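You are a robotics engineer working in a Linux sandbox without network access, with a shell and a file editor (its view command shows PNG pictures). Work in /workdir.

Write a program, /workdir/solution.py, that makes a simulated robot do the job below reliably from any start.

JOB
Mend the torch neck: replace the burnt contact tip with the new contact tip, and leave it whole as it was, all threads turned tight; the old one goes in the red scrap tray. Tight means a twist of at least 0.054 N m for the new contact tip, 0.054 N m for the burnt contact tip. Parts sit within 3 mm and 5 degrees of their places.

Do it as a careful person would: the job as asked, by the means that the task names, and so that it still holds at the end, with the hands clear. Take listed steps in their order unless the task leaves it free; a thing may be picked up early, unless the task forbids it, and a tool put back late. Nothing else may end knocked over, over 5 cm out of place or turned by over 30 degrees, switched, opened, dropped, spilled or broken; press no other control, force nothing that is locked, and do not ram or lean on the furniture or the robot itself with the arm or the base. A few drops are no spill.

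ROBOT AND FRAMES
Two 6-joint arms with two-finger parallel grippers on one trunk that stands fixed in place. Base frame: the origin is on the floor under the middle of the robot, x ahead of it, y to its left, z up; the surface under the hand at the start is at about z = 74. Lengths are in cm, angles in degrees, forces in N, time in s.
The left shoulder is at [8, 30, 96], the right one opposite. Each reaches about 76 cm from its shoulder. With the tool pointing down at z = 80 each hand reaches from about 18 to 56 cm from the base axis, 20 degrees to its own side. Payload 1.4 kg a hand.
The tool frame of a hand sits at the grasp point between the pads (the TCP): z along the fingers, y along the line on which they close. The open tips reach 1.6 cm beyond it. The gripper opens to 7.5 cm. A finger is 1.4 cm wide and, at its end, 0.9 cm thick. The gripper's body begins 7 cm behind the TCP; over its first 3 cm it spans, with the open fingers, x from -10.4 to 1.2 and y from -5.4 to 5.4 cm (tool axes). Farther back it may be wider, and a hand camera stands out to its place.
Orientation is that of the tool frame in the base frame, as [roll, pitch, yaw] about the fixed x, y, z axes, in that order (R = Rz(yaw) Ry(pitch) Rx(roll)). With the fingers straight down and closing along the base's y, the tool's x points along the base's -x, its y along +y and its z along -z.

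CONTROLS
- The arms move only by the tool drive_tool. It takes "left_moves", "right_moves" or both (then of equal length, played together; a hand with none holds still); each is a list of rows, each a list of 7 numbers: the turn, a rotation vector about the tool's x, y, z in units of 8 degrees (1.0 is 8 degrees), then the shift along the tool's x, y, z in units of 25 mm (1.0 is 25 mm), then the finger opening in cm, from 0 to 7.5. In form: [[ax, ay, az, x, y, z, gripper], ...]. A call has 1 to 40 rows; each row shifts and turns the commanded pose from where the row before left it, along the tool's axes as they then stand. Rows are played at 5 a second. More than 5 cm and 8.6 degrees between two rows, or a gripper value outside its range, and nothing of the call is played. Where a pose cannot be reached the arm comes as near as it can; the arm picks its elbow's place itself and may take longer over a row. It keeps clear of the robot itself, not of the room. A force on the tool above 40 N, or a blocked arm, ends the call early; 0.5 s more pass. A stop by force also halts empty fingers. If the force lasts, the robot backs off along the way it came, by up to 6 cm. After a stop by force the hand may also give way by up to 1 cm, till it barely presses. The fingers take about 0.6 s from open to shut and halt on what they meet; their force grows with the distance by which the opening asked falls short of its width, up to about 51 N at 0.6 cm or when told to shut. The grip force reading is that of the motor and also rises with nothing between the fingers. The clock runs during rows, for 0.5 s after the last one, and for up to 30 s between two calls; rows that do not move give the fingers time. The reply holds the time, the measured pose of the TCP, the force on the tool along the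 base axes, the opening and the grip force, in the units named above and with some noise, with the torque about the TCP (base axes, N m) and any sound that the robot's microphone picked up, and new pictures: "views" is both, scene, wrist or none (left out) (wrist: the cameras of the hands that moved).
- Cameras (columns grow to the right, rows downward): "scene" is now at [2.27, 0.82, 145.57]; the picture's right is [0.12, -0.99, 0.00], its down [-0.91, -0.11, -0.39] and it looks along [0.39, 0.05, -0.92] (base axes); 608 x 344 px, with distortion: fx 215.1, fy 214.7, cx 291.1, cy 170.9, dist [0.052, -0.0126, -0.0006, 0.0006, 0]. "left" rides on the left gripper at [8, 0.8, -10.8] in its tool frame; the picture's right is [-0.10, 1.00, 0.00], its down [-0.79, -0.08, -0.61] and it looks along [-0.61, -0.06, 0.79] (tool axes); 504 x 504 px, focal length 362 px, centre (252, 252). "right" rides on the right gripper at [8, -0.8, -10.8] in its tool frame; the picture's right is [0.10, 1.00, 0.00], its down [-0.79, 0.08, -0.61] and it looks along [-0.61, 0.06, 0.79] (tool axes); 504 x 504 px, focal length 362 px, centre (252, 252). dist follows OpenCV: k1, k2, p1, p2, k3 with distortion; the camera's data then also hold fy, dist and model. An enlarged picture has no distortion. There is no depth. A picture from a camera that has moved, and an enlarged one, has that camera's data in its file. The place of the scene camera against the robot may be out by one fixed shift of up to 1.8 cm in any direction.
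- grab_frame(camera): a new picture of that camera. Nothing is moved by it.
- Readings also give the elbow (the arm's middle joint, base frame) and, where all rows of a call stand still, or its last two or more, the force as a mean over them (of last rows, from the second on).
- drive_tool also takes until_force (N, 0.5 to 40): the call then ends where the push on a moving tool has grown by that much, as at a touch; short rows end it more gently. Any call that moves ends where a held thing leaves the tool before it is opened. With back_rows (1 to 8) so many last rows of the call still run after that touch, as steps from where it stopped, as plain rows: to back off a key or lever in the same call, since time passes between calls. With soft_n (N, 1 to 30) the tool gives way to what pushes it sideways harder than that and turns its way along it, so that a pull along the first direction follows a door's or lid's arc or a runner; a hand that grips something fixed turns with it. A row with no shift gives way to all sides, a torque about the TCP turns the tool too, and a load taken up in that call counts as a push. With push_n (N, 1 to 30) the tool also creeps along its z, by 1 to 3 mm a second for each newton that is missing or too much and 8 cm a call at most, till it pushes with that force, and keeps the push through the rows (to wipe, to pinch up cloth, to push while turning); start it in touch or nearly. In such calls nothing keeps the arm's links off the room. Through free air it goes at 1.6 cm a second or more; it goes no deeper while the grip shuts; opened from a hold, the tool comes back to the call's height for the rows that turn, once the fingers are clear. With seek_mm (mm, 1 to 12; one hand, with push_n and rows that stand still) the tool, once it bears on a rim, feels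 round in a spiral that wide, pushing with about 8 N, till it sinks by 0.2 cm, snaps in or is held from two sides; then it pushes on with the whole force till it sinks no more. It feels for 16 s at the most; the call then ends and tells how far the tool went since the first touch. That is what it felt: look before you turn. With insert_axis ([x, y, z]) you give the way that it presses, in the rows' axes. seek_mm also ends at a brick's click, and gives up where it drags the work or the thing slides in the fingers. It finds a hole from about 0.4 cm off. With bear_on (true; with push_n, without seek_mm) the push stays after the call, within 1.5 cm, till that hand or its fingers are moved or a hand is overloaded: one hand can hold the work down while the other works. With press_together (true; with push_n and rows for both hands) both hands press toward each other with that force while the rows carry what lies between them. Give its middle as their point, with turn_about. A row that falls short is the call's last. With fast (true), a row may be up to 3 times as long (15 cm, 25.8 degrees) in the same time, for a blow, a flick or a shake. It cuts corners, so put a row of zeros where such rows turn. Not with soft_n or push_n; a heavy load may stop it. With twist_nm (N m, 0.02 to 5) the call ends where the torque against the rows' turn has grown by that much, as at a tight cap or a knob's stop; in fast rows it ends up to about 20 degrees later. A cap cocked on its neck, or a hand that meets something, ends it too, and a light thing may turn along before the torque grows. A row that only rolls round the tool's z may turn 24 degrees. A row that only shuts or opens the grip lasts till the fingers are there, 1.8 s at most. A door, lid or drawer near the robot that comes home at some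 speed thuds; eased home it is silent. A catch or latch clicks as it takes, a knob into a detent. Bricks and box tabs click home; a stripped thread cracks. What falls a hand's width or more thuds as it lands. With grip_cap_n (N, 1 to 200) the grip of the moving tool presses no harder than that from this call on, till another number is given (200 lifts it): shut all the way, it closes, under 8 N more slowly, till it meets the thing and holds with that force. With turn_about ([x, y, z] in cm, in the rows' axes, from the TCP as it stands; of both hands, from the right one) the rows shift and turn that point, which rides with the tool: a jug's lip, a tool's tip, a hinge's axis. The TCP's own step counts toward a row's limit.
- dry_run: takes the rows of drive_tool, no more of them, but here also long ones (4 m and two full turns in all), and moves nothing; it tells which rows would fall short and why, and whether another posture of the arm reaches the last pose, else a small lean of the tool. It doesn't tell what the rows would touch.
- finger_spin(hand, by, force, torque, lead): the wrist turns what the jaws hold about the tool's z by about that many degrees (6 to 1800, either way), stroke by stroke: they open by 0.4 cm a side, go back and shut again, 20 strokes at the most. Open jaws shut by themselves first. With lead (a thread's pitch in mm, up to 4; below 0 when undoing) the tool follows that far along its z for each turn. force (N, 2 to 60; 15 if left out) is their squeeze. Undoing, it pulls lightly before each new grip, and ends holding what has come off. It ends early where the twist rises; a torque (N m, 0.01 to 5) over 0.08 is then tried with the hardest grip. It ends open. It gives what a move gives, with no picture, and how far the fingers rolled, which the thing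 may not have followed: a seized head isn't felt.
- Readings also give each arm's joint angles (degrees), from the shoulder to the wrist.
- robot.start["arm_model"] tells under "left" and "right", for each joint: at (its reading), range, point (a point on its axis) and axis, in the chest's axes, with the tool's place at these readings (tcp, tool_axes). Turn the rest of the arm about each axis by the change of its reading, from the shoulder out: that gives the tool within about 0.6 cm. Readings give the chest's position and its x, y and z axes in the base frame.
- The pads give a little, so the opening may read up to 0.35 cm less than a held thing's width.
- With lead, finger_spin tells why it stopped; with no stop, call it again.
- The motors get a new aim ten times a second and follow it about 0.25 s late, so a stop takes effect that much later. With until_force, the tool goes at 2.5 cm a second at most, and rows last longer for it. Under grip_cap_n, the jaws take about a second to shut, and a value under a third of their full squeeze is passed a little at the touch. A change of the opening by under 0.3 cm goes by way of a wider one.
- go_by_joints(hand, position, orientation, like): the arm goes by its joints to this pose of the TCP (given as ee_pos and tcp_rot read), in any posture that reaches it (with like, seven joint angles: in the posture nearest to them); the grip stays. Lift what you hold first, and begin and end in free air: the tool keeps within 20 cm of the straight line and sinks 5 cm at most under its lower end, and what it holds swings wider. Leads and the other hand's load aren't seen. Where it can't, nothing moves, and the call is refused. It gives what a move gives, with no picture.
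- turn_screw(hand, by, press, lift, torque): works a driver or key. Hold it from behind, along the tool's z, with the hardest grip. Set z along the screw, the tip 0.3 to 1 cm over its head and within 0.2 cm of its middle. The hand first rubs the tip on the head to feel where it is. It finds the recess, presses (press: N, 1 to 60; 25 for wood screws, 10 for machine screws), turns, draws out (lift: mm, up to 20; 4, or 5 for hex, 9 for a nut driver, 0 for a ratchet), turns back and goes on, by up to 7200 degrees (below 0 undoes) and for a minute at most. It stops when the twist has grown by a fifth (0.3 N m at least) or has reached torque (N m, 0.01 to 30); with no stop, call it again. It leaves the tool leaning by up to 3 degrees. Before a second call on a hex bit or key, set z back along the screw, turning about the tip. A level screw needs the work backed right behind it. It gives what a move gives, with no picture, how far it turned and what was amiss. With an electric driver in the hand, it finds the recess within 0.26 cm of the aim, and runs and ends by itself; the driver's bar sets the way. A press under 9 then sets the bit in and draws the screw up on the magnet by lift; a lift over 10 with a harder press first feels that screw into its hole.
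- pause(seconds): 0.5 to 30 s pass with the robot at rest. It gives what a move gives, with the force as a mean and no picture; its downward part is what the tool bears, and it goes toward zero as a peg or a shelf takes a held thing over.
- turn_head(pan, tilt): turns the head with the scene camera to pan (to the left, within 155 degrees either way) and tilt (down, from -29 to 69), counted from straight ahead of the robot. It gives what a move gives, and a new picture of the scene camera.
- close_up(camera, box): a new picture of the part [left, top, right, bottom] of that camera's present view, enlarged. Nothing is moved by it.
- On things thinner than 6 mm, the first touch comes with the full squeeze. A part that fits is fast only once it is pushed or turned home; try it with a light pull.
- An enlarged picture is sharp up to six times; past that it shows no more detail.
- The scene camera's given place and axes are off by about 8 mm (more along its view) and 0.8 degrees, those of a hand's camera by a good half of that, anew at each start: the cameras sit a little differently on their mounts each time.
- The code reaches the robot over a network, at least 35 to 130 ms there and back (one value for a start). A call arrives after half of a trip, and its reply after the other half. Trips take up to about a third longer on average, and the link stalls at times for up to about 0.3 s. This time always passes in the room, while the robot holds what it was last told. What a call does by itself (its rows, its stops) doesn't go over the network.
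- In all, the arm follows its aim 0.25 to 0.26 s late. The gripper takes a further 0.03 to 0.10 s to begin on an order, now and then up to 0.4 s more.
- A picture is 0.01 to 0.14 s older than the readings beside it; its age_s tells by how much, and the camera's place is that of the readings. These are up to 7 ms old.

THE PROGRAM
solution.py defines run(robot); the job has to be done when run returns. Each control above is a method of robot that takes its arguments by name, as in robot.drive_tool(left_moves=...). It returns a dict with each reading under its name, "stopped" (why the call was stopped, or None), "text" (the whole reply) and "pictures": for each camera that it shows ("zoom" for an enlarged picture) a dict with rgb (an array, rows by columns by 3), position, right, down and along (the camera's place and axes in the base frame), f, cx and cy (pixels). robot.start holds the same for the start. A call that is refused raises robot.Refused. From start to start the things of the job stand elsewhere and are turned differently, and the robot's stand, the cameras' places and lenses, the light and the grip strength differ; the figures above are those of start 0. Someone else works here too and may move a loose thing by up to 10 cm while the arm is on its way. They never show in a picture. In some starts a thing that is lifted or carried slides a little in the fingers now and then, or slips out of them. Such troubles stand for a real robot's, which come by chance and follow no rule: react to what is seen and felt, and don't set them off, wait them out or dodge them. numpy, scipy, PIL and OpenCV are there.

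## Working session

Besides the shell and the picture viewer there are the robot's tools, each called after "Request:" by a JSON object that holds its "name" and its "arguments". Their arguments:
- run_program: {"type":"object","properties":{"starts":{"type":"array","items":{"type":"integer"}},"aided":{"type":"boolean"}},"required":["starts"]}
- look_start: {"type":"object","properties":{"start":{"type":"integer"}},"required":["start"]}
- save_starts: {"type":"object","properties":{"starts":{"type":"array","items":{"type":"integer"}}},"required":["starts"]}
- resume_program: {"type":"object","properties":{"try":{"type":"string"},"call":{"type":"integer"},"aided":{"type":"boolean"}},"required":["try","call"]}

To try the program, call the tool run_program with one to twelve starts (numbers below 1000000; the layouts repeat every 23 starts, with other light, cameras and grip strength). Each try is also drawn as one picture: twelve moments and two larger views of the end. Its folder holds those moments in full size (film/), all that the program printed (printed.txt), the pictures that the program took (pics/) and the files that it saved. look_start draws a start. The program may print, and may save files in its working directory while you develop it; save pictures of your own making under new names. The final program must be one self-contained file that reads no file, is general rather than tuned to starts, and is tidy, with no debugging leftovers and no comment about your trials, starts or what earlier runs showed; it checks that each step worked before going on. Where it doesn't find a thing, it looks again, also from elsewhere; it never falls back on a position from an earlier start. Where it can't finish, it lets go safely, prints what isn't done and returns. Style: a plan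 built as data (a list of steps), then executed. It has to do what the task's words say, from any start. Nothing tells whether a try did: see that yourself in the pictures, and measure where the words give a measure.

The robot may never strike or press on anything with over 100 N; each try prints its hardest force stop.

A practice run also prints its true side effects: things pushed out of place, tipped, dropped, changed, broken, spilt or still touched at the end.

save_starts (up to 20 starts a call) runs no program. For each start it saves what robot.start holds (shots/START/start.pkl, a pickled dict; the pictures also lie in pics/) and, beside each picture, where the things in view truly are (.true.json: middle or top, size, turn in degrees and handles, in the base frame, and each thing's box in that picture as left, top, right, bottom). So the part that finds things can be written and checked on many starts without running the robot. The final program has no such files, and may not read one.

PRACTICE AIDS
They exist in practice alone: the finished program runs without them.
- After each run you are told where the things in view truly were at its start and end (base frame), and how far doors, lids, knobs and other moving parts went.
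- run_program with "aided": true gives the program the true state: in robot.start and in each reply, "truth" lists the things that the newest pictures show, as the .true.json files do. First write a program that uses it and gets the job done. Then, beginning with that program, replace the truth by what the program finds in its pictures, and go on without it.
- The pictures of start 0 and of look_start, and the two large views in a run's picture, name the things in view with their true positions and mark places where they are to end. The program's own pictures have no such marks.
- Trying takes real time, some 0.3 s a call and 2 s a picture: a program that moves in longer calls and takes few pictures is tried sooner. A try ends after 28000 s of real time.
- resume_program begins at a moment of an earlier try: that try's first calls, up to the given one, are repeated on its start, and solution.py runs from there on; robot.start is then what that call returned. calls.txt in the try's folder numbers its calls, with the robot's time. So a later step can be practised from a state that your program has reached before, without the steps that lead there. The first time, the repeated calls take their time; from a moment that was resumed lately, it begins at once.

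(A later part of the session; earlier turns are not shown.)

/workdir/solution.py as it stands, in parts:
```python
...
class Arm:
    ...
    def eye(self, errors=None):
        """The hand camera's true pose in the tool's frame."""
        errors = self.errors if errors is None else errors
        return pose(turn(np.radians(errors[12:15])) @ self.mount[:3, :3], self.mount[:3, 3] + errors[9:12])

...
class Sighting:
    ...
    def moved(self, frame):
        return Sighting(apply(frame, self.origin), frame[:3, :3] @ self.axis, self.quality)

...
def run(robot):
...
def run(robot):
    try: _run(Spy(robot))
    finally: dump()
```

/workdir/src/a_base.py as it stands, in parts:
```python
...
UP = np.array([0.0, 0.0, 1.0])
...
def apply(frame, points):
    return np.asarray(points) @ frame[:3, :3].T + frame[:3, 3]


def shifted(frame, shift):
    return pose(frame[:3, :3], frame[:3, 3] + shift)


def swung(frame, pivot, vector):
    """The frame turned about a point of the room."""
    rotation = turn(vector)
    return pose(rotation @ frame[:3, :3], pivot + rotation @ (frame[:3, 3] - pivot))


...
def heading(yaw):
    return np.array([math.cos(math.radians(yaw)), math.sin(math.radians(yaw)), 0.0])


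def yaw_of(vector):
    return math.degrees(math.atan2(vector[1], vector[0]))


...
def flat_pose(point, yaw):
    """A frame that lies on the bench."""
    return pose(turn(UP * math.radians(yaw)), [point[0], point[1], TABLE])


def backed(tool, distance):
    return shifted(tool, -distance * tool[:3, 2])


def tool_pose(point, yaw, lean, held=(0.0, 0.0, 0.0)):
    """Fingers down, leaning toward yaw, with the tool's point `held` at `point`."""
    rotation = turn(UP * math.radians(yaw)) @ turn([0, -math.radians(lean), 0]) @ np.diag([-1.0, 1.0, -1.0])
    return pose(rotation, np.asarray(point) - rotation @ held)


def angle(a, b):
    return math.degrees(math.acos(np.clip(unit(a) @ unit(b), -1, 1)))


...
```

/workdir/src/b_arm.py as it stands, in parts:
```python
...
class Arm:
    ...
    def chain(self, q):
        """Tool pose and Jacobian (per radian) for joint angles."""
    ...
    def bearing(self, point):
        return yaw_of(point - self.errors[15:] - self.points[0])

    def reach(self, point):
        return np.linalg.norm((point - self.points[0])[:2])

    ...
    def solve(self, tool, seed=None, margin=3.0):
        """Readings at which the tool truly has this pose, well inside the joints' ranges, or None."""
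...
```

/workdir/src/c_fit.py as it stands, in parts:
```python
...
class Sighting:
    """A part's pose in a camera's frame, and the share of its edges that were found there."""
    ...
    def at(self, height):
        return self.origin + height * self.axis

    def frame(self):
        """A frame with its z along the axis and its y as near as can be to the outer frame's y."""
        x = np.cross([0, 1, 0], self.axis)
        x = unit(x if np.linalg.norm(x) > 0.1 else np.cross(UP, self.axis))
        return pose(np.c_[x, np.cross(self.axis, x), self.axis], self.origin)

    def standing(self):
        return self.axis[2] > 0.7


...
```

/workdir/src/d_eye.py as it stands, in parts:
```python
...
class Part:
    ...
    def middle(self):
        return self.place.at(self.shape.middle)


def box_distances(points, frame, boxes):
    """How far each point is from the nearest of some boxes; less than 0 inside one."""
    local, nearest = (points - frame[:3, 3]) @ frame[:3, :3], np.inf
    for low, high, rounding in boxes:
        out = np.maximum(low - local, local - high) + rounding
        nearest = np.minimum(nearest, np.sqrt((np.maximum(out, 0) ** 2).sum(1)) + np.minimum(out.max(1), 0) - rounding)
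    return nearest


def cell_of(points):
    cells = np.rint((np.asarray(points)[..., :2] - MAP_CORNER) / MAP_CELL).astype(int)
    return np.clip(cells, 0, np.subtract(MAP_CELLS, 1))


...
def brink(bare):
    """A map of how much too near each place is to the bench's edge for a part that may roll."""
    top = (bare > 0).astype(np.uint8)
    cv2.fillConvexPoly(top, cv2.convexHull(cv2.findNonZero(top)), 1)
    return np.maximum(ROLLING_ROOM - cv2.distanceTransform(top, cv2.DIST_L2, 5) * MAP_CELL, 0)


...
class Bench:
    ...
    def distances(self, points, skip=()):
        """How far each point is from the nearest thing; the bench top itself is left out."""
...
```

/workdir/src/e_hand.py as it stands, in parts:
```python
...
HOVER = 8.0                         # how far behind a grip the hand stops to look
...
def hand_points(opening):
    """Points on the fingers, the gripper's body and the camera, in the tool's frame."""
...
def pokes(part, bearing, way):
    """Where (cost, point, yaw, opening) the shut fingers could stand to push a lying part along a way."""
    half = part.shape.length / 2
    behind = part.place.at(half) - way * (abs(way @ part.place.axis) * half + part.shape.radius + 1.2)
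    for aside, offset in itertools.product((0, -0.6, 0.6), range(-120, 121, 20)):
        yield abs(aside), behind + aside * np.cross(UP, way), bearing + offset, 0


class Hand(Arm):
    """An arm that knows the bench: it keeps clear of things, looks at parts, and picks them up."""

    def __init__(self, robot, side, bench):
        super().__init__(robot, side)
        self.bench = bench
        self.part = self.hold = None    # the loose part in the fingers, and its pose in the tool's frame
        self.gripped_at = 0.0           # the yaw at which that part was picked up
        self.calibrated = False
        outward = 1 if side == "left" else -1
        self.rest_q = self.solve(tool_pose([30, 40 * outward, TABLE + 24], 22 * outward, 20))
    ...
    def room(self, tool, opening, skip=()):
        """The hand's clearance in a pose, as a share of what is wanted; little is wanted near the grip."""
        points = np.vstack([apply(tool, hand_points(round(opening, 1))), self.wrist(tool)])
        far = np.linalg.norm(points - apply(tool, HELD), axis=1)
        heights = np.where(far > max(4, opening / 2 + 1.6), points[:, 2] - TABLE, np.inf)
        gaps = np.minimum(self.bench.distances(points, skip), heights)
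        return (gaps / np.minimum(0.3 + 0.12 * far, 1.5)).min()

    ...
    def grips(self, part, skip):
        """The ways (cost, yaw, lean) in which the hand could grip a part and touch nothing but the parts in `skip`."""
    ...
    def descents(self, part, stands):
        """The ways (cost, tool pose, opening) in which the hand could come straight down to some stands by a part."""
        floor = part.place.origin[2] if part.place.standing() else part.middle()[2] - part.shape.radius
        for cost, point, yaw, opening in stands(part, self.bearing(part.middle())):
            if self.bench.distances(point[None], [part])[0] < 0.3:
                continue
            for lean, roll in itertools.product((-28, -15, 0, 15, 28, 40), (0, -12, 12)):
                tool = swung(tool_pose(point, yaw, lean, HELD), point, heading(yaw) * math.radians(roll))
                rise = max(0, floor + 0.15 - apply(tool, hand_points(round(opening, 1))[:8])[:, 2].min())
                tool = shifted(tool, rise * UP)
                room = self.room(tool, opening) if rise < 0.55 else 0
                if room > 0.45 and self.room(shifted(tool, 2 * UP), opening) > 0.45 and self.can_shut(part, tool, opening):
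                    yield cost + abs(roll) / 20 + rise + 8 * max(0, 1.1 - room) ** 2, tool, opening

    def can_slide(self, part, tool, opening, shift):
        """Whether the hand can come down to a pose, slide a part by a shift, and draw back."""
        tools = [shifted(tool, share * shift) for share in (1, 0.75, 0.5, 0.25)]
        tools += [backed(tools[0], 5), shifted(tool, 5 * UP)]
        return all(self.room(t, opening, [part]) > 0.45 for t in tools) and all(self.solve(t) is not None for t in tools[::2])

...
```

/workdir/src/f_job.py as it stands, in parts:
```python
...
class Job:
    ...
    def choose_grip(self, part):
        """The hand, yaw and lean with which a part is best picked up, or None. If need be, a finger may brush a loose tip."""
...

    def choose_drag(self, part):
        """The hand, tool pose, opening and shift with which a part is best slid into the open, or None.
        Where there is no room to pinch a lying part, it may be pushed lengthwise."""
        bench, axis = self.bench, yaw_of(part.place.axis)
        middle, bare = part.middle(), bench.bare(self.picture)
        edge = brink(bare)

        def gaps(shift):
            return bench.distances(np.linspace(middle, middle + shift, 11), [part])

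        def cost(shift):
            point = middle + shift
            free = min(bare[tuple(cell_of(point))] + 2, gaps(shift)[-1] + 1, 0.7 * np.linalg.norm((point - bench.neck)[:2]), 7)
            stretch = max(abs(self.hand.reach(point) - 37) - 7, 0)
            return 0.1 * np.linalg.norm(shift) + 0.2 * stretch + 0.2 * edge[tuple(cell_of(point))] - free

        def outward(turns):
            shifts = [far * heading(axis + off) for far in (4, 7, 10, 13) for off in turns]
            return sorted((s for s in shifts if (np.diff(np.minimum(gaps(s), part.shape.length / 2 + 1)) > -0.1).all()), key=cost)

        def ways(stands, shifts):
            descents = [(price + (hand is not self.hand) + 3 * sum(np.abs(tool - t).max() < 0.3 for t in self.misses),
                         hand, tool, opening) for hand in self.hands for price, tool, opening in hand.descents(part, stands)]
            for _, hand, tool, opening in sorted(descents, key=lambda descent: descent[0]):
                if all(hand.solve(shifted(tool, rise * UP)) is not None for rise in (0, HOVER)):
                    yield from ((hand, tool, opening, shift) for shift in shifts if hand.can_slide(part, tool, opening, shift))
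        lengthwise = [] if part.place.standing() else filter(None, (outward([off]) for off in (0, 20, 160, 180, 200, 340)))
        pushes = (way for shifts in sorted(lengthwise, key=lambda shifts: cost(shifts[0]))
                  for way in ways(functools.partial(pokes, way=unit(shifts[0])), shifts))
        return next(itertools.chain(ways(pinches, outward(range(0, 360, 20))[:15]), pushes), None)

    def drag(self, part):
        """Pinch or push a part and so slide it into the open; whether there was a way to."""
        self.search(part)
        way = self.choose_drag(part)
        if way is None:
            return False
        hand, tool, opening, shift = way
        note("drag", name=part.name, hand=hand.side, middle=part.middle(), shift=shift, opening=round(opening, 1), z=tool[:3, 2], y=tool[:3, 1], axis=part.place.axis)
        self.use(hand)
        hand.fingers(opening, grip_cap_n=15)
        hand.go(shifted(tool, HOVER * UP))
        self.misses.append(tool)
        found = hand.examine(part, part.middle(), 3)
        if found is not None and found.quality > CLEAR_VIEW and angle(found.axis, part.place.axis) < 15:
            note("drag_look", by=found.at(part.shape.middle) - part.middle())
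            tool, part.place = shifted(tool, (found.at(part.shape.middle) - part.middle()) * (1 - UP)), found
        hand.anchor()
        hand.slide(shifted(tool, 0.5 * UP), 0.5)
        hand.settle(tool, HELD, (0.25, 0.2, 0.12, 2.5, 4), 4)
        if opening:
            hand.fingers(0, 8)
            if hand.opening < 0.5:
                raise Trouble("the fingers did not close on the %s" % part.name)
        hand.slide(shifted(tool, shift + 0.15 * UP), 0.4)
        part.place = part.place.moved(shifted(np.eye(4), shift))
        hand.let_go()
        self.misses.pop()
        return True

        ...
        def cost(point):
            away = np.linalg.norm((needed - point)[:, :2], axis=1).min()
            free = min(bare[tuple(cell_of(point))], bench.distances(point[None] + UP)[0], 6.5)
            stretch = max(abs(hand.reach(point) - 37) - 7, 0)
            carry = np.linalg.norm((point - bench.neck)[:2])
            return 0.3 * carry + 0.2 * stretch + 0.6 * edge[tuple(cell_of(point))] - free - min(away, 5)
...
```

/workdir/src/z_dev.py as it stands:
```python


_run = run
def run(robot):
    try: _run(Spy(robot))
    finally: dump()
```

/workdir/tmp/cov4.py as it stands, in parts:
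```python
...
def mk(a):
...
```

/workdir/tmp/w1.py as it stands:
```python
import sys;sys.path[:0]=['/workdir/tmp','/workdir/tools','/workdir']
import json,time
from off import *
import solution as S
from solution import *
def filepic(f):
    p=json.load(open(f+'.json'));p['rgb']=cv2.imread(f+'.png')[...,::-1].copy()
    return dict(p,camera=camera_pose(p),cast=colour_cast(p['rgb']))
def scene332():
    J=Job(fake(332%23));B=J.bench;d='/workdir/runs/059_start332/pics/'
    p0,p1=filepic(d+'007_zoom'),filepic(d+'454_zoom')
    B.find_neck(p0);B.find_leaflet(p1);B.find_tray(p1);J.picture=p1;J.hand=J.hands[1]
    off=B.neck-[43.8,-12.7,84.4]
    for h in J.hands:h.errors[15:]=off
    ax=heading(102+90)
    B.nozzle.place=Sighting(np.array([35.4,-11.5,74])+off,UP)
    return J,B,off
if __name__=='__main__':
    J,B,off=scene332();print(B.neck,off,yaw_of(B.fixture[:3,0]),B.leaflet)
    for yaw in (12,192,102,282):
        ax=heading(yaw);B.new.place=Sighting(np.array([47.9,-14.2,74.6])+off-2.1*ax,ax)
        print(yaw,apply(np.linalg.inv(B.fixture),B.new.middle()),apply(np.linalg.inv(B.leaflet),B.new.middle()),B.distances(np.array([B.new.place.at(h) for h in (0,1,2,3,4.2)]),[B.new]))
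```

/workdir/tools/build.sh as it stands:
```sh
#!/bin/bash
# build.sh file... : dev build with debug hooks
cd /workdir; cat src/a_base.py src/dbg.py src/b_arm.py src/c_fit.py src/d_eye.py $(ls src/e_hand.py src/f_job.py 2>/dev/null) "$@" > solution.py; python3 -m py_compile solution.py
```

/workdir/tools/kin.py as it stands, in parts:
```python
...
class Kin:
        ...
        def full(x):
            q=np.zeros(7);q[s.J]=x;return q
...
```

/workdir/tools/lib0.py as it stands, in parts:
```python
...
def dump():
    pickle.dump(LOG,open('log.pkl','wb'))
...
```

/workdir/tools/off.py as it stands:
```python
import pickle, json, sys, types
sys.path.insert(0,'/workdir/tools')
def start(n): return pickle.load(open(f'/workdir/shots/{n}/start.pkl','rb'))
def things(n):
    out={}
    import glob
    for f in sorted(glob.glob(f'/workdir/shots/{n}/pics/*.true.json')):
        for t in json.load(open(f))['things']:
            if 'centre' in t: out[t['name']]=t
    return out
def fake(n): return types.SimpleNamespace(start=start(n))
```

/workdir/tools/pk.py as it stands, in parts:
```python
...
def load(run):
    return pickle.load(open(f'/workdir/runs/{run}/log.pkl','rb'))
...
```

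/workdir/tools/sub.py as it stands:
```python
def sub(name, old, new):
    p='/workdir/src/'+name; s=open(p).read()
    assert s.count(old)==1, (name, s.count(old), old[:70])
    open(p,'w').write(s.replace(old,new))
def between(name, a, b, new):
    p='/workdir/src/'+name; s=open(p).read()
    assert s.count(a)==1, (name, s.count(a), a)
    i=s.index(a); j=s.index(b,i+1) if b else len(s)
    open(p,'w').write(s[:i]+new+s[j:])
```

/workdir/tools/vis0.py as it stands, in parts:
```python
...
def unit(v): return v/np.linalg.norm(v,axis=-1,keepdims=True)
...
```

```bash
cd /workdir/tmp; cat > w2.py <<'E'
from w1 import *
J,B,off=scene332();ax=heading(12);P=B.new
P.place=Sighting(np.array([47.9,-14.2,74.6])+off-2.1*ax,ax)
t=time.time();print('grip',J.choose_grip(P),'drag',J.choose_drag(P),time.time()-t)
fy=yaw_of(B.fixture[:3,0])
rng=np.random.default_rng(0)
for h in J.hands:
  print(h.side,'bearing',h.bearing(P.middle()),'reach',h.reach(P.middle()))
  R=[]
  for i in range(30000):
    yaw,lean,roll=rng.uniform(-180,180),rng.uniform(-50,85),rng.uniform(-50,50)
    point=P.middle()+heading(rng.uniform(0,360))*rng.uniform(1,3.5)
    tool=swung(tool_pose(point,yaw,lean,(0,0,1.4)),point,heading(yaw)*math.radians(roll))
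    tool=shifted(tool,UP*(74.2-apply(tool,hand_points(0))[:8,2].min()))
    r=h.room(tool,0)
    if r>0.45 and h.solve(tool) is not None:
        R.append((r,yaw,lean,roll,*apply(np.linalg.inv(B.fixture),point)[:2],h.room(shifted(tool,3*UP),0),h.room(backed(tool,4),0)))
  R=np.array(R);print(len(R))
  if len(R):
    print(np.percentile(R,[0,10,50,90,100],axis=0).round(1))
    print(R[np.argsort(-R[:,0])][:15].round(1))
    print(R[np.argsort(-R[:,4])][:15].round(1))
E
python3 w2.py
```

```text
grip None drag None 10.493428707122803
left bearing -46.30983554001159 reach 60.561339703085494
1
[[   0.5 -112.9    0.4   36.    -1.1   -5.3    0.4    0.5]
 [   0.5 -112.9    0.4   36.    -1.1   -5.3    0.4    0.5]
 [   0.5 -112.9    0.4   36.    -1.1   -5.3    0.4    0.5]
 [   0.5 -112.9    0.4   36.    -1.1   -5.3    0.4    0.5]
 [   0.5 -112.9    0.4   36.    -1.1   -5.3    0.4    0.5]]
[[   0.5 -112.9    0.4   36.    -1.1   -5.3    0.4    0.5]]
[[   0.5 -112.9    0.4   36.    -1.1   -5.3    0.4    0.5]]
right bearing 20.58412131408014 reach 43.28324478131844
158
[[   0.5 -107.9  -26.9  -46.6   -1.3   -7.5    0.1    0.6]
 [   0.5  -82.4   -7.3   -7.6   -1.    -7.1    0.9    0.9]
 [   0.7  -11.8   15.1   20.9    0.3   -5.8    1.5    1.9]
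 [   1.2   67.6   37.2   39.8    2.9   -3.8    2.1    2.8]
 [   1.9  122.9   46.2   49.4    5.2   -2.2    2.5    3.2]]
[[  1.9  43.1  32.1  21.2  -0.9  -5.8   2.5   2.9]
 [  1.8  39.3  37.9  16.1   1.3  -7.1   2.2   3.2]
 [  1.7  47.3  36.1  17.6   1.9  -6.5   2.2   2.8]
 [  1.6  56.8  39.1  17.8  -0.2  -5.6   2.4   2.7]
 [  1.5  57.3  22.5   7.7   1.5  -7.5   1.9   2.3]
 [  1.5  55.   18.9  11.2   0.4  -7.1   1.9   2.5]
 [  1.5  58.   12.1   6.7   3.   -7.3   1.7   2.2]
 [  1.4  35.6  24.7  21.3  -0.6  -5.6   2.1   2.4]
 [  1.3 -70.6 -13.4  32.8  -0.1  -5.2   2.1   3.2]
 [  1.3  24.4  28.2  17.    0.7  -6.9   1.6   2.6]
 [  1.2 -88.2   2.3   2.1   0.   -6.4   1.4   1.5]
 [  1.2 -61.6  -6.9  39.2   0.8  -5.3   2.1   3.2]
 [  1.2  33.   24.2  18.5  -0.1  -6.3   2.    2.4]
 [  1.2 -19.3  31.2  44.9  -0.8  -5.5   2.    2.4]
 [  1.2  39.5  18.9  23.   -0.5  -4.8   1.7   2.1]]
[[  0.9  56.1   9.8   6.3   5.2  -5.7   1.1   1.3]
 [  0.5  14.3  16.7  16.    5.   -5.3   1.7   1.2]
 [  0.5  78.5  10.5  10.3   4.9  -5.8   2.    2.6]
 [  0.6 -16.6  23.6  34.9   4.7  -6.3   1.4   0.8]
 [  0.5  15.3  15.9  -0.8   4.5  -6.3   1.    1.2]
 [  0.5   7.9  30.7  26.3   4.5  -6.3   1.    0.8]
 [  0.5 -95.7 -15.6  21.1   4.3  -6.3   0.3   1.1]
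 [  0.6 -14.1  26.5  24.5   4.1  -6.9   1.1   0.7]
 [  0.7  -1.2  24.   19.2   3.6  -6.9   1.3   0.6]
 [  0.5 -73.9  19.8 -10.6   3.3  -6.6   0.8   1.5]
 [  0.5 -99.1  -8.4  17.7   3.2  -7.1   0.1   0.6]
 [  0.5   0.2  13.    1.    3.2  -7.1   0.9   1.5]
 [  0.6  70.2  18.8  16.1   3.2  -6.9   1.8   1.3]
 [  1.2  78.   21.2   4.2   3.1  -7.3   1.5   1.9]
 [  1.5  58.   12.1   6.7   3.   -7.3   1.7   2.2]]
```

```bash
cd /workdir/tmp; cat > w3.py <<'E'
from cov4 import *
import pickle
def one(a):
    J,B,part,loc=mk(a);t=time.time()
    if J.choose_grip(part) is not None: return a,loc,'grip',time.time()-t
    w=J.choose_drag(part)
    if w is None: return a,loc,'none',time.time()-t
    return a,loc,'pinch' if w[2] else 'push',time.time()-t
if __name__=='__main__':
    A=[(n,kind,which,k) for n in range(23) for kind in range(3) for which in range(2) for k in range(4 if kind==2 else 2)]
    R=mp.Pool(2).map(one,A,1);pickle.dump(R,open('w3.pkl','wb'))
    for which in range(2):
        for kind in range(3):
            print(['tip','nozzle'][which],['tray','plate','neck'][kind],dict(collections.Counter(r[2] for r in R if r[0][1:3]==(kind,which))))
    print('longest',max(r[3] for r in R));print([(r[0],r[1]) for r in R if r[2]=='none'])
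E
export OMP_NUM_THREADS=1 OPENBLAS_NUM_THREADS=1; time timeout 570 python3 w3.py
```

```text
real	9m30.009s
user	0m0.411s
sys	0m0.061s
```

```bash
cd /workdir/tmp; pkill -f w3.py; mkdir -p base; cp ../solution.py base/solution.py; export OMP_NUM_THREADS=1 OPENBLAS_NUM_THREADS=1; cat > w4.py <<'E'
from w1 import *
import cProfile,pstats
J,B,off=scene332();ax=heading(12);P=B.new
P.place=Sighting(np.array([47.9,-14.2,74.6])+off-2.1*ax,ax)
cProfile.run('print(J.choose_drag(P))','prof.out');pstats.Stats('prof.out').sort_stats('cumtime').print_stats(14)
E
python3 w4.py | tail -30; python3 - <<'E'
import sys;sys.path[:0]=['/workdir/tmp']
from cov4 import *
for a in [(0,2,0,0),(1,2,0,0),(2,2,1,0),(3,0,0,0)]:
    t=time.time();J,B,part,loc=mk(a);t1=time.time();g=J.choose_grip(part);t2=time.time();w=g or J.choose_drag(part);print(a,g is not None,w is not None,round(t1-t,1),round(t2-t1,1),round(time.time()-t2,1))
E
```

```text
None
Mon Dec 21 21:32:01 2026    prof.out

         10020821 function calls (10019955 primitive calls) in 14.603 seconds

   Ordered by: cumulative time
   List reduced from 221 to 14 due to restriction <14>

   ncalls  tottime  percall  cumtime  percall filename:lineno(function)
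        1    0.000    0.000   14.603   14.603 {built-in method builtins.exec}
        1    0.001    0.001   14.603   14.603 <string>:1(<module>)
        1    0.000    0.000   14.602   14.602 /workdir/solution.py:1644(choose_drag)
        1    0.000    0.000   14.479   14.479 {built-in method builtins.next}
        7    0.004    0.001   14.478    2.068 /workdir/solution.py:1664(ways)
        1    0.000    0.000   12.536   12.536 /workdir/solution.py:1671(<genexpr>)
      437    0.107    0.000   11.173    0.026 /workdir/solution.py:1304(descents)
     8236    0.201    0.000   10.075    0.001 /workdir/solution.py:1052(room)
     9423    0.078    0.000    9.018    0.001 /workdir/solution.py:844(distances)
    45639    2.760    0.000    6.701    0.000 /workdir/solution.py:790(box_distances)
   383515    3.984    0.000    3.984    0.000 {method 'reduce' of 'numpy.ufunc' objects}
      710    0.001    0.000    3.289    0.005 {built-in method builtins.all}
      998    0.003    0.000    2.997    0.003 /workdir/solution.py:1668(<genexpr>)
      575    0.005    0.000    2.991    0.005 /workdir/solution.py:277(solve)


(0, 2, 0, 0) True True 0.0 0.1 0.0
(1, 2, 0, 0) False True 0.0 0.2 2.2
(2, 2, 1, 0) False True 0.0 0.2 2.7
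(3, 0, 0, 0) False True 0.0 0.2 1.1
```

```bash
cd /workdir; python3 - <<'E'
import sys; sys.path.insert(0,'tools')
from sub import sub
sub('f_job.py', '''        Where there is no room to pinch a lying part, it may be pushed lengthwise."""''',
 '''        Where there is no room to pinch a lying part, it may be pushed, best lengthwise."""''')
sub('f_job.py', '''        lengthwise = [] if part.place.standing() else filter(None, (outward([off]) for off in (0, 20, 160, 180, 200, 340)))
        pushes = (way for shifts in sorted(lengthwise, key=lambda shifts: cost(shifts[0]))
                  for way in ways(functools.partial(pokes, way=unit(shifts[0])), shifts))
''', '''        sides = [] if part.place.standing() else filter(None, (outward([off]) for off in range(0, 360, 20)))
        sides = sorted(sides, key=lambda shifts: cost(shifts[0]) - 4 * abs(unit(shifts[0]) @ part.place.axis))
        pushes = (way for shifts in sides for way in ways(functools.partial(pokes, way=unit(shifts[0])), shifts))
''')
sub('e_hand.py', '''            for lean, roll in itertools.product((-28, -15, 0, 15, 28, 40), (0, -12, 12)):
''', '''            for lean, roll in itertools.product((-28, -15, 0, 15, 28, 40), (0, -12, 12) + (() if opening else (-26, 26))):
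''')
sub('e_hand.py', '''                room = self.room(tool, opening) if rise < 0.55 else 0
''', '''                room = self.room(tool, opening) if rise < 0.55 or not opening else 0
''')
E
bash tools/build.sh src/z_dev.py; cd tmp; export OMP_NUM_THREADS=1 OPENBLAS_NUM_THREADS=1; cat > w4.py <<'E'
from w1 import *
J,B,off=scene332();P=B.new
for yaw in (12,192):
  for d in ([0,0,0],[.3,0,0],[0,-.3,0],[.4,.3,0]):
    ax=heading(yaw)
    P.place=Sighting(np.array([47.9,-14.2,74.6])+off+d-2.1*ax,ax);t=time.time()
    w=J.choose_drag(P)
    print(yaw,d,w and (w[0].side,w[2],w[3].round(1),round(angle(w[3],ax)),w[1][:3,2].round(2),round(w[0].room(w[1],w[2]),2)),round(time.time()-t),flush=True)
E
python3 w4.py
```

```text
12 [0, 0, 0] ('right', 0, array([3.9, 0.8, 0. ]), 0, array([ 0.27,  0.67, -0.69]), np.float64(1.08)) 14
12 [0.3, 0, 0] ('right', 0, array([3.9, 0.8, 0. ]), 0, array([ 0.27,  0.67, -0.69]), np.float64(1.18)) 10
12 [0, -0.3, 0] ('right', 0, array([-6.8, -1.5,  0. ]), 180, array([ 0.27,  0.67, -0.69]), np.float64(0.48)) 4
12 [0.4, 0.3, 0] ('right', 0, array([3.9, 0.8, 0. ]), 0, array([ 0.27,  0.67, -0.69]), np.float64(1.01)) 10
192 [0, 0, 0] None 22
192 [0.3, 0, 0] ('right', 0, array([3.9, 0.8, 0. ]), 180, array([ 0.27,  0.67, -0.69]), np.float64(1.18)) 10
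192 [0, -0.3, 0] ('right', 0, array([-6.8, -1.5,  0. ]), 0, array([ 0.27,  0.67, -0.69]), np.float64(0.48)) 8
192 [0.4, 0.3, 0] ('right', 0, array([3.9, 0.8, 0. ]), 180, array([ 0.27,  0.67, -0.69]), np.float64(1.01)) 17
```

```bash
cd /workdir/tmp; cat ../src/z_drop.py; cat > w3.py <<'E'
import sys;sys.path.insert(0,'/workdir/tmp/base')
import solution
from cov4 import *
import pickle
def one(a):
    J,B,part,loc=mk(a);t=time.time()
    if J.choose_grip(part) is not None: return a,loc,'grip',time.time()-t
    place=part.place;w=J.choose_drag(part)
    if w is None: return a,loc,'none',time.time()-t
    part.place=place.moved(shifted(np.eye(4),w[3]))
    return a,loc,('pinch' if w[2] else 'push')+('' if J.choose_grip(part) else '_bad'),time.time()-t
if __name__=='__main__':
    print(solution.__file__,flush=True)
    A=[(n,kind,which,k) for k in range(4) for n in range(23) for kind in range(3) for which in range(2) if kind==2 or k<2]
    R=[]
    for r in mp.Pool(2).imap(one,A,1):
        R.append(r);pickle.dump(R,open('w3.pkl','wb'))
    print('finished')
E
export OMP_NUM_THREADS=1 OPENBLAS_NUM_THREADS=1; (nohup python3 w3.py > w3.out 2>&1 &); sleep 240; python3 -c "
import pickle,collections;R=pickle.load(open('w3.pkl','rb'));print(len(R),collections.Counter(r[2] for r in R))"; cat w3.out
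```

```text
# dev hook: let a part fall in the middle of a carry
import random as _random, hashlib as _hash
_H = {}
def _arm_hook(robot):
    rng = _random.Random(_hash.md5(repr((robot.start["left_ee_pos"], robot.start["right_ee_pos"], SALT)).encode()).hexdigest())
    _H.update(rng=rng, name=rng.choice(NAMES), skip=0, left=1)
    if _H["name"] == "nozzle": _H["skip"] = rng.choice([0, 1])
    log("HOOK plan", _H["name"], _H["skip"])
_travel = Hand.travel
def _hooked(self, goal):
    if self.part is not None and self.part.name == _H["name"] and _H["left"]:
        if _H["skip"]:
            _H["skip"] -= 1
        else:
            _H["left"] -= 1
            follow = self.follow
            def cut(path):
                del self.follow
                near = [i + 1 for i, q in enumerate(path) if np.linalg.norm((self.tool(q)[:3, 3] - self.bench.neck)[:2]) < 4.5]
                k = _H["rng"].choice(near) if near and NEAR else _H["rng"].randrange(1, len(path) + 1)
                aims = self.led(path)[:k]
                grips = [0.0] * len(aims); grips[-1] = 4.0
                self.send(aims + aims[-1:] * 2, grips + [4.0, 4.0])
                self.fingers(0, 5)
                log("HOOK dropped", self.part.name, k, len(path), self.tool()[:3, 3])
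                self.feel()
            self.follow = cut
    return _travel(self, goal)
Hand.travel = _hooked
_run2 = run
def run(robot):
    _arm_hook(robot); _run2(robot)
SALT, NAMES, NEAR = 2, ["nozzle", "burnt tip", "new tip", "new tip"], False
126 Counter({'pinch': 55, 'pinch_bad': 21, 'push_bad': 15, 'none': 14, 'grip': 14, 'push': 7})
/workdir/tmp/base/solution.py
```

```bash
cd /workdir/tmp; sleep 500; cat w3.out; python3 -c "
import pickle,collections;R=pickle.load(open('w3.pkl','rb'));print(len(R))
for which in range(2):
    for kind in range(3):
        print(['tip','nozzle'][which],['tray','plate','neck'][kind],dict(collections.Counter(r[2] for r in R if r[0][1:3]==(kind,which))))
print([(r[0],r[1]) for r in R if r[2]=='none'])"
```

```text
/workdir/tmp/base/solution.py
finished
368
tip tray {'pinch': 17, 'none': 11, 'push_bad': 10, 'pinch_bad': 6, 'push': 2}
tip plate {'none': 16, 'pinch': 16, 'push_bad': 6, 'push': 4, 'pinch_bad': 4}
tip neck {'grip': 30, 'pinch': 32, 'pinch_bad': 11, 'push_bad': 7, 'none': 11, 'push': 1}
nozzle tray {'pinch_bad': 13, 'push_bad': 9, 'pinch': 16, 'push': 4, 'none': 4}
nozzle plate {'pinch': 30, 'push_bad': 3, 'push': 1, 'none': 6, 'pinch_bad': 4, 'grip': 2}
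nozzle neck {'grip': 36, 'pinch_bad': 16, 'pinch': 40}
[((0, 1, 0, 0), ([11.4, 5.2], 168)), ((1, 0, 0, 0), ([11.5, 7.6], -83)), ((2, 0, 0, 0), ([18.2, 4.3], 176)), ((2, 1, 0, 0), ([-0.1, -2.2], -67)), ((4, 1, 0, 0), ([1.2, -2.7], -84)), ((6, 1, 1, 0), ([1.0, -1.4], 94)), ((7, 1, 0, 0), ([13.6, 5.0], 7)), ((8, 2, 0, 0), ([0.3, 3.6], 44)), ((9, 1, 0, 0), ([-0.1, 2.8], 74)), ((10, 1, 1, 0), ([-0.1, -1.3], -89)), ((11, 1, 0, 0), ([-0.4, 3.2], 111)), ((12, 0, 1, 0), ([-10.0, 17.9], 167)), ((17, 1, 0, 0), ([1.2, 1.3], -85)), ((20, 1, 0, 0), ([11.8, 5.4], 172)), ((0, 1, 1, 1), ([0.4, -2.2], 81)), ((0, 2, 0, 1), ([-0.6, -4.9], 151)), ((3, 1, 0, 1), ([1.6, -2.7], 92)), ((4, 0, 0, 1), ([-1.5, 7.6], 127)), ((4, 1, 0, 1), ([1.4, -2.5], 108)), ((4, 1, 1, 1), ([-0.9, -2.4], -94)), ((4, 2, 0, 1), ([-0.5, -5.0], 46)), ((6, 0, 1, 1), ([19.2, 3.4], 9)), ((6, 1, 0, 1), ([1.7, -3.4], -90)), ((6, 1, 1, 1), ([0.2, -2.6], 97)), ((8, 0, 0, 1), ([13.4, 4.7], 169)), ((8, 1, 1, 1), ([0.4, -1.6], -90)), ((11, 0, 1, 1), ([11.1, 10.0], -87)), ((12, 0, 0, 1), ([-10.9, 17.7], 172)), ((13, 0, 1, 1), ([18.6, 3.8], -175)), ((14, 0, 0, 1), ([-1.9, 2.4], -153)), ((17, 0, 0, 1), ([15.6, 16.1], 5)), ((17, 1, 0, 1), ([0.2, -2.4], 93)), ((18, 0, 0, 1), ([11.0, 7.1], -77)), ((18, 1, 0, 1), ([-0.3, -2.0], -90)), ((19, 0, 0, 1), ([15.2, 15.6], 180)), ((19, 1, 0, 1), ([1.6, -2.2], 95)), ((20, 1, 0, 1), ([1.5, 1.4], -88)), ((20, 2, 0, 1), ([-0.3, -7.3], -84)), ((21, 0, 0, 1), ([11.5, 8.3], 94)), ((22, 0, 0, 1), ([-2.5, -0.2], 16)), ((22, 1, 0, 1), ([1.0, 2.3], 99)), ((22, 2, 0, 1), ([-0.7, 1.3], 20)), ((4, 2, 0, 2), ([-6.4, 0.1], 56)), ((17, 2, 0, 2), ([-0.8, -0.7], 45)), ((4, 2, 0, 3), ([-0.4, 1.9], -84)), ((6, 2, 0, 3), ([-1.3, 0.5], 13)), ((17, 2, 0, 3), ([-0.2, -4.9], 175)), ((18, 2, 0, 3), ([-2.4, -1.1], 122))]
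```

```bash
cd /workdir; cp bak/final_c12.py solution.py; md5sum solution.py; diff -r bak/src_c12 src; pgrep -af "w3.py" ; cat tools/build.sh
```

```text
4cc8e9b45a777fa30a1408c6bc9a6773  solution.py
diff -r bak/src_c12/e_hand.py src/e_hand.py
370c370
<             for lean, roll in itertools.product((-28, -15, 0, 15, 28, 40), (0, -12, 12)):
---
>             for lean, roll in itertools.product((-28, -15, 0, 15, 28, 40), (0, -12, 12) + (() if opening else (-26, 26))):
374c374
<                 room = self.room(tool, opening) if rise < 0.55 else 0
---
>                 room = self.room(tool, opening) if rise < 0.55 or not opening else 0
diff -r bak/src_c12/f_job.py src/f_job.py
241c241
<         Where there is no room to pinch a lying part, it may be pushed lengthwise."""
---
>         Where there is no room to pinch a lying part, it may be pushed, best lengthwise."""
265,267c265,267
<         lengthwise = [] if part.place.standing() else filter(None, (outward([off]) for off in (0, 20, 160, 180, 200, 340)))
<         pushes = (way for shifts in sorted(lengthwise, key=lambda shifts: cost(shifts[0]))
<                   for way in ways(functools.partial(pokes, way=unit(shifts[0])), shifts))
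---
>         sides = [] if part.place.standing() else filter(None, (outward([off]) for off in range(0, 360, 20)))
>         sides = sorted(sides, key=lambda shifts: cost(shifts[0]) - 4 * abs(unit(shifts[0]) @ part.place.axis))
>         pushes = (way for shifts in sides for way in ways(functools.partial(pokes, way=unit(shifts[0])), shifts))
#!/bin/bash
# build.sh file... : dev build with debug hooks
cd /workdir; cat src/a_base.py src/dbg.py src/b_arm.py src/c_fit.py src/d_eye.py $(ls src/e_hand.py src/f_job.py 2>/dev/null) "$@" > solution.py; python3 -m py_compile solution.py
```

```bash
cd /workdir; cat > tools/offline.sh <<'E'
#!/bin/bash
# offline.sh NAME : dev build into tmp/NAME/solution.py, leaving solution.py alone
cd /workdir; mkdir -p tmp/$1; cat src/a_base.py src/dbg.py src/b_arm.py src/c_fit.py src/d_eye.py src/e_hand.py src/f_job.py src/z_dev.py > tmp/$1/solution.py; python3 -m py_compile tmp/$1/solution.py
E
python3 - <<'E'
import sys; sys.path.insert(0,'tools')
from sub import sub, between
between('d_eye.py', '''    local, nearest = (points - frame[:3, 3]) @ frame[:3, :3], np.inf''', '''

def cell_of''', '''    low, high, rounding = (np.reshape(column, (len(boxes), -1, 1)) for column in zip(*boxes))
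    local = frame[:3, :3].T @ (points - frame[:3, 3]).T
    out = np.maximum(low - local, local - high) + rounding
    return (np.sqrt((np.maximum(out, 0) ** 2).sum(1)) + np.minimum(out.max(1), 0) - rounding[:, 0]).min(0)
''')
between('e_hand.py', '''    half = part.shape.length / 2
    behind = part.place.at(half)''', '''

class Hand''', '''    half, across = part.shape.length / 2, np.cross(UP, way)
    behind = part.place.at(half) - way * (abs(way @ part.place.axis) * half + part.shape.radius + 1.2)
    width = abs(across @ part.place.axis) * half + 0.6
    for share, offset in itertools.product((0, -0.5, 0.5, -1, 1), range(-120, 121, 20)):
        yield abs(share) * width, behind + share * width * across, bearing + offset, 0
''')
sub('e_hand.py', '''(() if opening else (-26, 26))''', '''(() if opening else (-26, 26, -40, 40))''')
between('f_job.py', '''    def choose_drag(self, part):''', '''    def drag(self, part):''', '''    def outlets(self, part):
        """The ways (cost, shift) by which a part would come farther into the open, the best first."""
        bench, place, middle = self.bench, part.place, part.middle()
        bare, outlets = bench.bare(self.picture), []
        edge = brink(bare)
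        for far, off in itertools.product((4, 7, 10, 13), range(0, 360, 20)):
            shift = far * heading(yaw_of(place.axis) + off)
            point, gaps = middle + shift, bench.distances(np.linspace(middle, middle + shift, 11), [part])
            if (np.diff(np.minimum(gaps, part.shape.length / 2 + 1)) > -0.1).all():
                part.place = place.moved(shifted(np.eye(4), shift))
                free = min(bare[tuple(cell_of(point))] + 2, gaps[-1] + 1, 0.7 * np.linalg.norm((point - bench.neck)[:2]), 7)
                free += 2 * any(self.grips(part, [part]))
                stretch = max(abs(self.hand.reach(point) - 37) - 7, 0)
                outlets.append((0.1 * far + 0.2 * stretch + 0.2 * edge[tuple(cell_of(point))] - free, shift))
        part.place = place
        return sorted(outlets, key=lambda outlet: outlet[0])

    def choose_drag(self, part):
        """The hand, tool pose, opening and shift with which a part is best slid into the open, or None.
        Where there is no room to pinch a lying part, it may be pushed, best lengthwise."""
        def ways(stands, shifts):
            descents = [(price + (hand is not self.hand) + 3 * sum(np.abs(tool - t).max() < 0.3 for t in self.misses),
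                         hand, tool, opening) for hand in self.hands for price, tool, opening in hand.descents(part, stands)]
            for _, hand, tool, opening in sorted(descents, key=lambda descent: descent[0]):
                if all(hand.solve(shifted(tool, rise * UP)) is not None for rise in (0, HOVER)):
                    yield from ((hand, tool, opening, shift) for shift in shifts if hand.can_slide(part, tool, opening, shift))
        outlets, sides = self.outlets(part), collections.defaultdict(list)
        for _, shift in sorted(outlets, key=lambda outlet: outlet[0] - 2 * abs(unit(outlet[1]) @ part.place.axis)):
            sides[round(yaw_of(shift), 3)].append(shift)
        pushes = (way for shifts in sides.values() for way in ways(functools.partial(pokes, way=unit(shifts[0])), shifts))
        pinched = ways(pinches, [shift for _, shift in outlets[:15]])
        return next(itertools.chain(pinched, () if part.place.standing() else pushes), None)

''')
E
bash tools/offline.sh dev; cd tmp; cat > w5.py <<'E'
# multi-step recovery with a crude planar model of pushing
import sys,os;sys.path.insert(0,'/workdir/tmp/'+os.environ['BUILD'])
import solution
from cov4 import *
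import pickle
def push(B,part,finger,shift):
    L,r=part.shape.length,part.shape.radius
    c=part.place.at(L/2)[:2].copy();th=math.atan2(part.place.axis[1],part.place.axis[0]);z=part.place.at(L/2)[2]
    def hit(p,n,d):
        nonlocal c,th
        a=np.array([math.cos(th),math.sin(th)]);M=2.5*np.eye(2)-1.5*np.outer(a,a);k=18/L**2
        x=(p-c)[0]*n[1]-(p-c)[1]*n[0];lam=d/(n@M@n+k*x*x);c=c+lam*M@n;th+=lam*k*x
    w=unit(shift[:2]);S=np.linspace(-L/2+r,L/2-r,5)
    for s in np.arange(0,np.linalg.norm(shift),0.05):
        f=finger[:2]+s*w
        a=np.array([math.cos(th),math.sin(th)]);p=c+a*np.clip((f-c)@a,S[0],S[-1]);d=0.85+r-np.linalg.norm(p-f)
        if d>0:
            n=unit(p-f);t=w-n*(w@n);lim=0.55*max(w@n,0)
            m=unit(n*max(w@n,1e-3)+t*min(1,lim/max(np.linalg.norm(t),1e-9)));hit(p,m,min(d/max(m@n,.5),.2))
        a=np.array([math.cos(th),math.sin(th)]);P=np.c_[c+S[:,None]*a,np.full(5,z)]
        D=B.distances(np.vstack([P,P+[.02,0,0],P+[0,.02,0]]),[part]).reshape(3,5);j=D[0].argmin()
        if D[0,j]<r*.9:
            g=np.array([D[1,j]-D[0,j],D[2,j]-D[0,j]])
            if np.linalg.norm(g)>1e-3: hit(P[j,:2],unit(g),min(r*.9-D[0,j],.2))
    ax=heading(math.degrees(th));return Sighting(np.r_[c,z]-ax*L/2,ax)
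def solve_case(J,B,part):
    t=time.time();steps=[]
    for _ in range(5):
        if J.choose_grip(part) is not None: return 'ok',steps,round(time.time()-t)
        w=J.choose_drag(part)
        if w is None: return 'none',steps,round(time.time()-t)
        h,tool,o,sh=w;m0=part.middle()
        if o:
            if abs(tool[:3,1]@part.place.axis)<.95:
                ax=unit(np.cross(tool[:3,1],UP));ax*=np.sign(ax@part.place.axis);part.place=Sighting(m0-ax*part.shape.middle,ax)
            part.place=part.place.moved(shifted(np.eye(4),sh))
        else: part.place=push(B,part,apply(tool,[0,0,1.3]),sh)
        steps.append(('pinch' if o else 'push%d'%angle(sh,unit(np.r_[w[3][:2],0]) if False else A0(part,J)),round(np.linalg.norm(sh)),round(np.linalg.norm(part.middle()-m0),1)) if False else ('pinch' if o else 'push',round(np.linalg.norm(sh)),round(float(np.linalg.norm(part.middle()-m0)),1)))
    return ('ok' if J.choose_grip(part) else 'tired'),steps,round(time.time()-t)
def one(a):
    J,B,part,loc=mk(a);return (a,loc,*solve_case(J,B,part))
if __name__=='__main__':
    base=pickle.load(open('w3.pkl','rb'));A=[r[0] for r in base if r[2] not in ('grip','pinch')]
    if len(sys.argv)>2: A=[r[0] for r in pickle.load(open(sys.argv[2],'rb')) if r[2]!='ok']
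    R=[]
    for r in mp.Pool(2).imap(one,A,1):
        R.append(r);pickle.dump(R,open(sys.argv[1],'wb'))
    print('finished',len(R))
E
cat > w6.py <<'E'
import sys;sys.path.insert(0,'/workdir/tmp/dev')
import solution
from w1 import *
import os;os.environ['BUILD']='dev'
import w5
for yaw in (12,192):
  for d in ([0,0,0],[0,-.3,0],[.4,.3,0]):
    J,B,off=scene332();P=B.new;ax=heading(yaw)
    P.place=Sighting(np.array([47.9,-14.2,74.6])+off+d-2.1*ax,ax)
    print(yaw,d,w5.solve_case(J,B,P),apply(np.linalg.inv(B.fixture),P.middle()),flush=True)
E
export OMP_NUM_THREADS=1 OPENBLAS_NUM_THREADS=1; python3 - <<'E'
import importlib.util,numpy as np,time
def ld(n):
    s=importlib.util.spec_from_file_location(n,f'/workdir/tmp/{n}/solution.py');m=importlib.util.module_from_spec(s);s.loader.exec_module(m);return m
a,b=ld('base'),ld('dev');p=np.random.default_rng(0).uniform(-12,12,(500,3))+[40,0,80];f=a.flat_pose([40,0],33)
for boxes in (a.FIXTURE,a.TRAY_WALLS,a.LEAFLET):
    print(np.abs(a.box_distances(p,f,boxes)-b.box_distances(p,f,boxes)).max(),[round(min((lambda t:(m.box_distances(p,f,boxes),time.perf_counter()-t)[1])(time.perf_counter()) for _ in range(50))*1e6) for m in (a,b)])
E
timeout 500 python3 w6.py
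```

```text
0.0 [403, 94]
0.0 [204, 65]
0.0 [58, 40]
12 [0, 0, 0] ('ok', [('push', 10, 3.8), ('pinch', 4, 4.0)], 8) [-5.55 -5.43  0.6 ]
12 [0, -0.3, 0] ('ok', [('push', 7, 2.1), ('pinch', 4, 4.0)], 6) [-3.79 -6.6   0.6 ]
12 [0.4, 0.3, 0] ('ok', [('push', 10, 4.5)], 5) [-1.87 -4.44  0.6 ]
192 [0, 0, 0] ('ok', [('push', 7, 2.7), ('pinch', 4, 4.0)], 7) [-2.83 -7.6   0.6 ]
192 [0, -0.3, 0] ('ok', [('push', 10, 1.5), ('pinch', 4, 4.0)], 7) [-3.72 -6.    0.6 ]
192 [0.4, 0.3, 0] ('ok', [('push', 10, 3.5)], 5) [-1.37 -4.1   0.6 ]
```

```bash
cd /workdir/tmp; export OMP_NUM_THREADS=1 OPENBLAS_NUM_THREADS=1; BUILD=dev python3 w5.py w5a.pkl > w5a.out 2>&1; cat w5a.out; cat > w7.py <<'E'
import pickle,collections,sys
base={r[0]:r[2] for r in pickle.load(open('w3.pkl','rb'))};R=pickle.load(open(sys.argv[1],'rb'));print(len(R))
for which in range(2):
    for kind in range(3):
        print(['tip','nozzle'][which],['tray','plate','neck'][kind],dict(collections.Counter((base[r[0]],r[2]) for r in R if r[0][1:3]==(kind,which))))
for r in R:
    if r[2]!='ok': print(r)
E
python3 w7.py w5a.pkl
```

```text
Still running in the background as job /tmp/bash_jobs.1000/8fb6a85e5184 (pid 8895).
```

```bash
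cd /workdir/tmp; python3 - <<'E'
import pickle,collections,sys
base={r[0]:r[2] for r in pickle.load(open('w3.pkl','rb'))};R=pickle.load(open('w5a.pkl','rb'));print(len(R), sum(v not in ('grip','pinch') for v in base.values()))
print(collections.Counter((base[r[0]],r[2]) for r in R))
for r in R:
    if r[2]!='ok': print(r)
E
```

```text
129 149
Counter({('pinch_bad', 'ok'): 45, ('none', 'none'): 24, ('push_bad', 'ok'): 22, ('none', 'ok'): 13, ('push', 'ok'): 12, ('push_bad', 'none'): 6, ('none', 'tired'): 5, ('push_bad', 'tired'): 2})
((0, 1, 0, 0), ([11.4, 5.2], 168), 'none', [], 15)
((1, 0, 0, 0), ([11.5, 7.6], -83), 'none', [], 17)
((2, 0, 0, 0), ([18.2, 4.3], 176), 'none', [], 10)
((2, 1, 0, 0), ([-0.1, -2.2], -67), 'tired', [('push', 4, 1.9), ('push', 4, 0.2), ('push', 4, 0.2), ('push', 4, 0.2), ('push', 4, 1.4)], 55)
((4, 1, 0, 0), ([1.2, -2.7], -84), 'none', [], 15)
((6, 0, 0, 0), ([17.3, 4.9], 17), 'none', [('push', 4, 1.5), ('push', 4, 0.2)], 40)
((7, 0, 0, 0), ([15.4, 17.6], -11), 'tired', [('push', 4, 1.2), ('push', 4, 0.8), ('push', 4, 0.8), ('push', 7, 1.2), ('push', 7, 0.3)], 97)
((7, 1, 0, 0), ([13.6, 5.0], 7), 'none', [], 17)
((8, 2, 0, 0), ([0.3, 3.6], 44), 'none', [('push', 4, 2.1), ('push', 4, 1.0)], 44)
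((9, 1, 0, 0), ([-0.1, 2.8], 74), 'none', [], 15)
((13, 0, 1, 0), ([19.1, 4.5], -4), 'tired', [('push', 4, 2.3), ('push', 4, 2.2), ('push', 4, 2.2), ('push', 4, 2.5), ('push', 4, 2.3)], 110)
((20, 1, 0, 0), ([11.8, 5.4], 172), 'none', [], 12)
((0, 1, 0, 1), ([9.6, 4.5], -5), 'none', [('push', 4, 2.9)], 22)
((0, 2, 0, 1), ([-0.6, -4.9], 151), 'none', [], 18)
((3, 1, 0, 1), ([1.6, -2.7], 92), 'tired', [('push', 4, 0.4), ('push', 4, 0.3), ('push', 4, 0.3), ('push', 4, 0.2), ('push', 4, 0.2)], 32)
((4, 1, 0, 1), ([1.4, -2.5], 108), 'none', [], 15)
((4, 2, 0, 1), ([-0.5, -5.0], 46), 'tired', [('push', 4, 0.2), ('push', 4, 0.3), ('push', 4, 0.2), ('push', 4, 0.2), ('push', 4, 0.2)], 80)
((6, 0, 1, 1), ([19.2, 3.4], 9), 'none', [], 18)
((6, 1, 0, 1), ([1.7, -3.4], -90), 'tired', [('push', 4, 1.0), ('push', 4, 1.8), ('push', 4, 0.5), ('push', 13, 0.7), ('push', 4, 0.4)], 116)
((7, 0, 0, 1), ([16.6, 5.1], 1), 'none', [('push', 4, 3.0)], 34)
((7, 1, 0, 1), ([9.8, 4.5], -2), 'none', [('push', 4, 2.8)], 25)
((8, 0, 0, 1), ([13.4, 4.7], 169), 'none', [], 22)
((11, 0, 0, 1), ([16.3, 4.8], 169), 'none', [('push', 4, 3.0)], 39)
((11, 0, 1, 1), ([11.1, 10.0], -87), 'none', [], 36)
((12, 0, 0, 1), ([-10.9, 17.7], 172), 'none', [], 69)
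((13, 0, 1, 1), ([18.6, 3.8], -175), 'none', [], 15)
((14, 0, 0, 1), ([-1.9, 2.4], -153), 'none', [], 7)
((17, 0, 0, 1), ([15.6, 16.1], 5), 'none', [], 51)
((17, 1, 0, 1), ([0.2, -2.4], 93), 'none', [], 23)
((18, 0, 0, 1), ([11.0, 7.1], -77), 'none', [], 12)
((19, 0, 0, 1), ([15.2, 15.6], 180), 'none', [], 42)
((19, 1, 0, 1), ([1.6, -2.2], 95), 'none', [], 20)
((20, 0, 0, 1), ([20.0, 5.4], -1), 'none', [('push', 4, 2.9), ('push', 4, 3.0)], 73)
((20, 1, 0, 1), ([1.5, 1.4], -88), 'tired', [('push', 10, 1.7), ('push', 10, 0.3), ('push', 10, 0.3), ('push', 10, 0.3), ('push', 10, 0.8)], 34)
((21, 0, 0, 1), ([11.5, 8.3], 94), 'none', [], 18)
((22, 0, 0, 1), ([-2.5, -0.2], 16), 'none', [], 17)
((22, 2, 0, 1), ([-0.7, 1.3], 20), 'none', [], 12)
```

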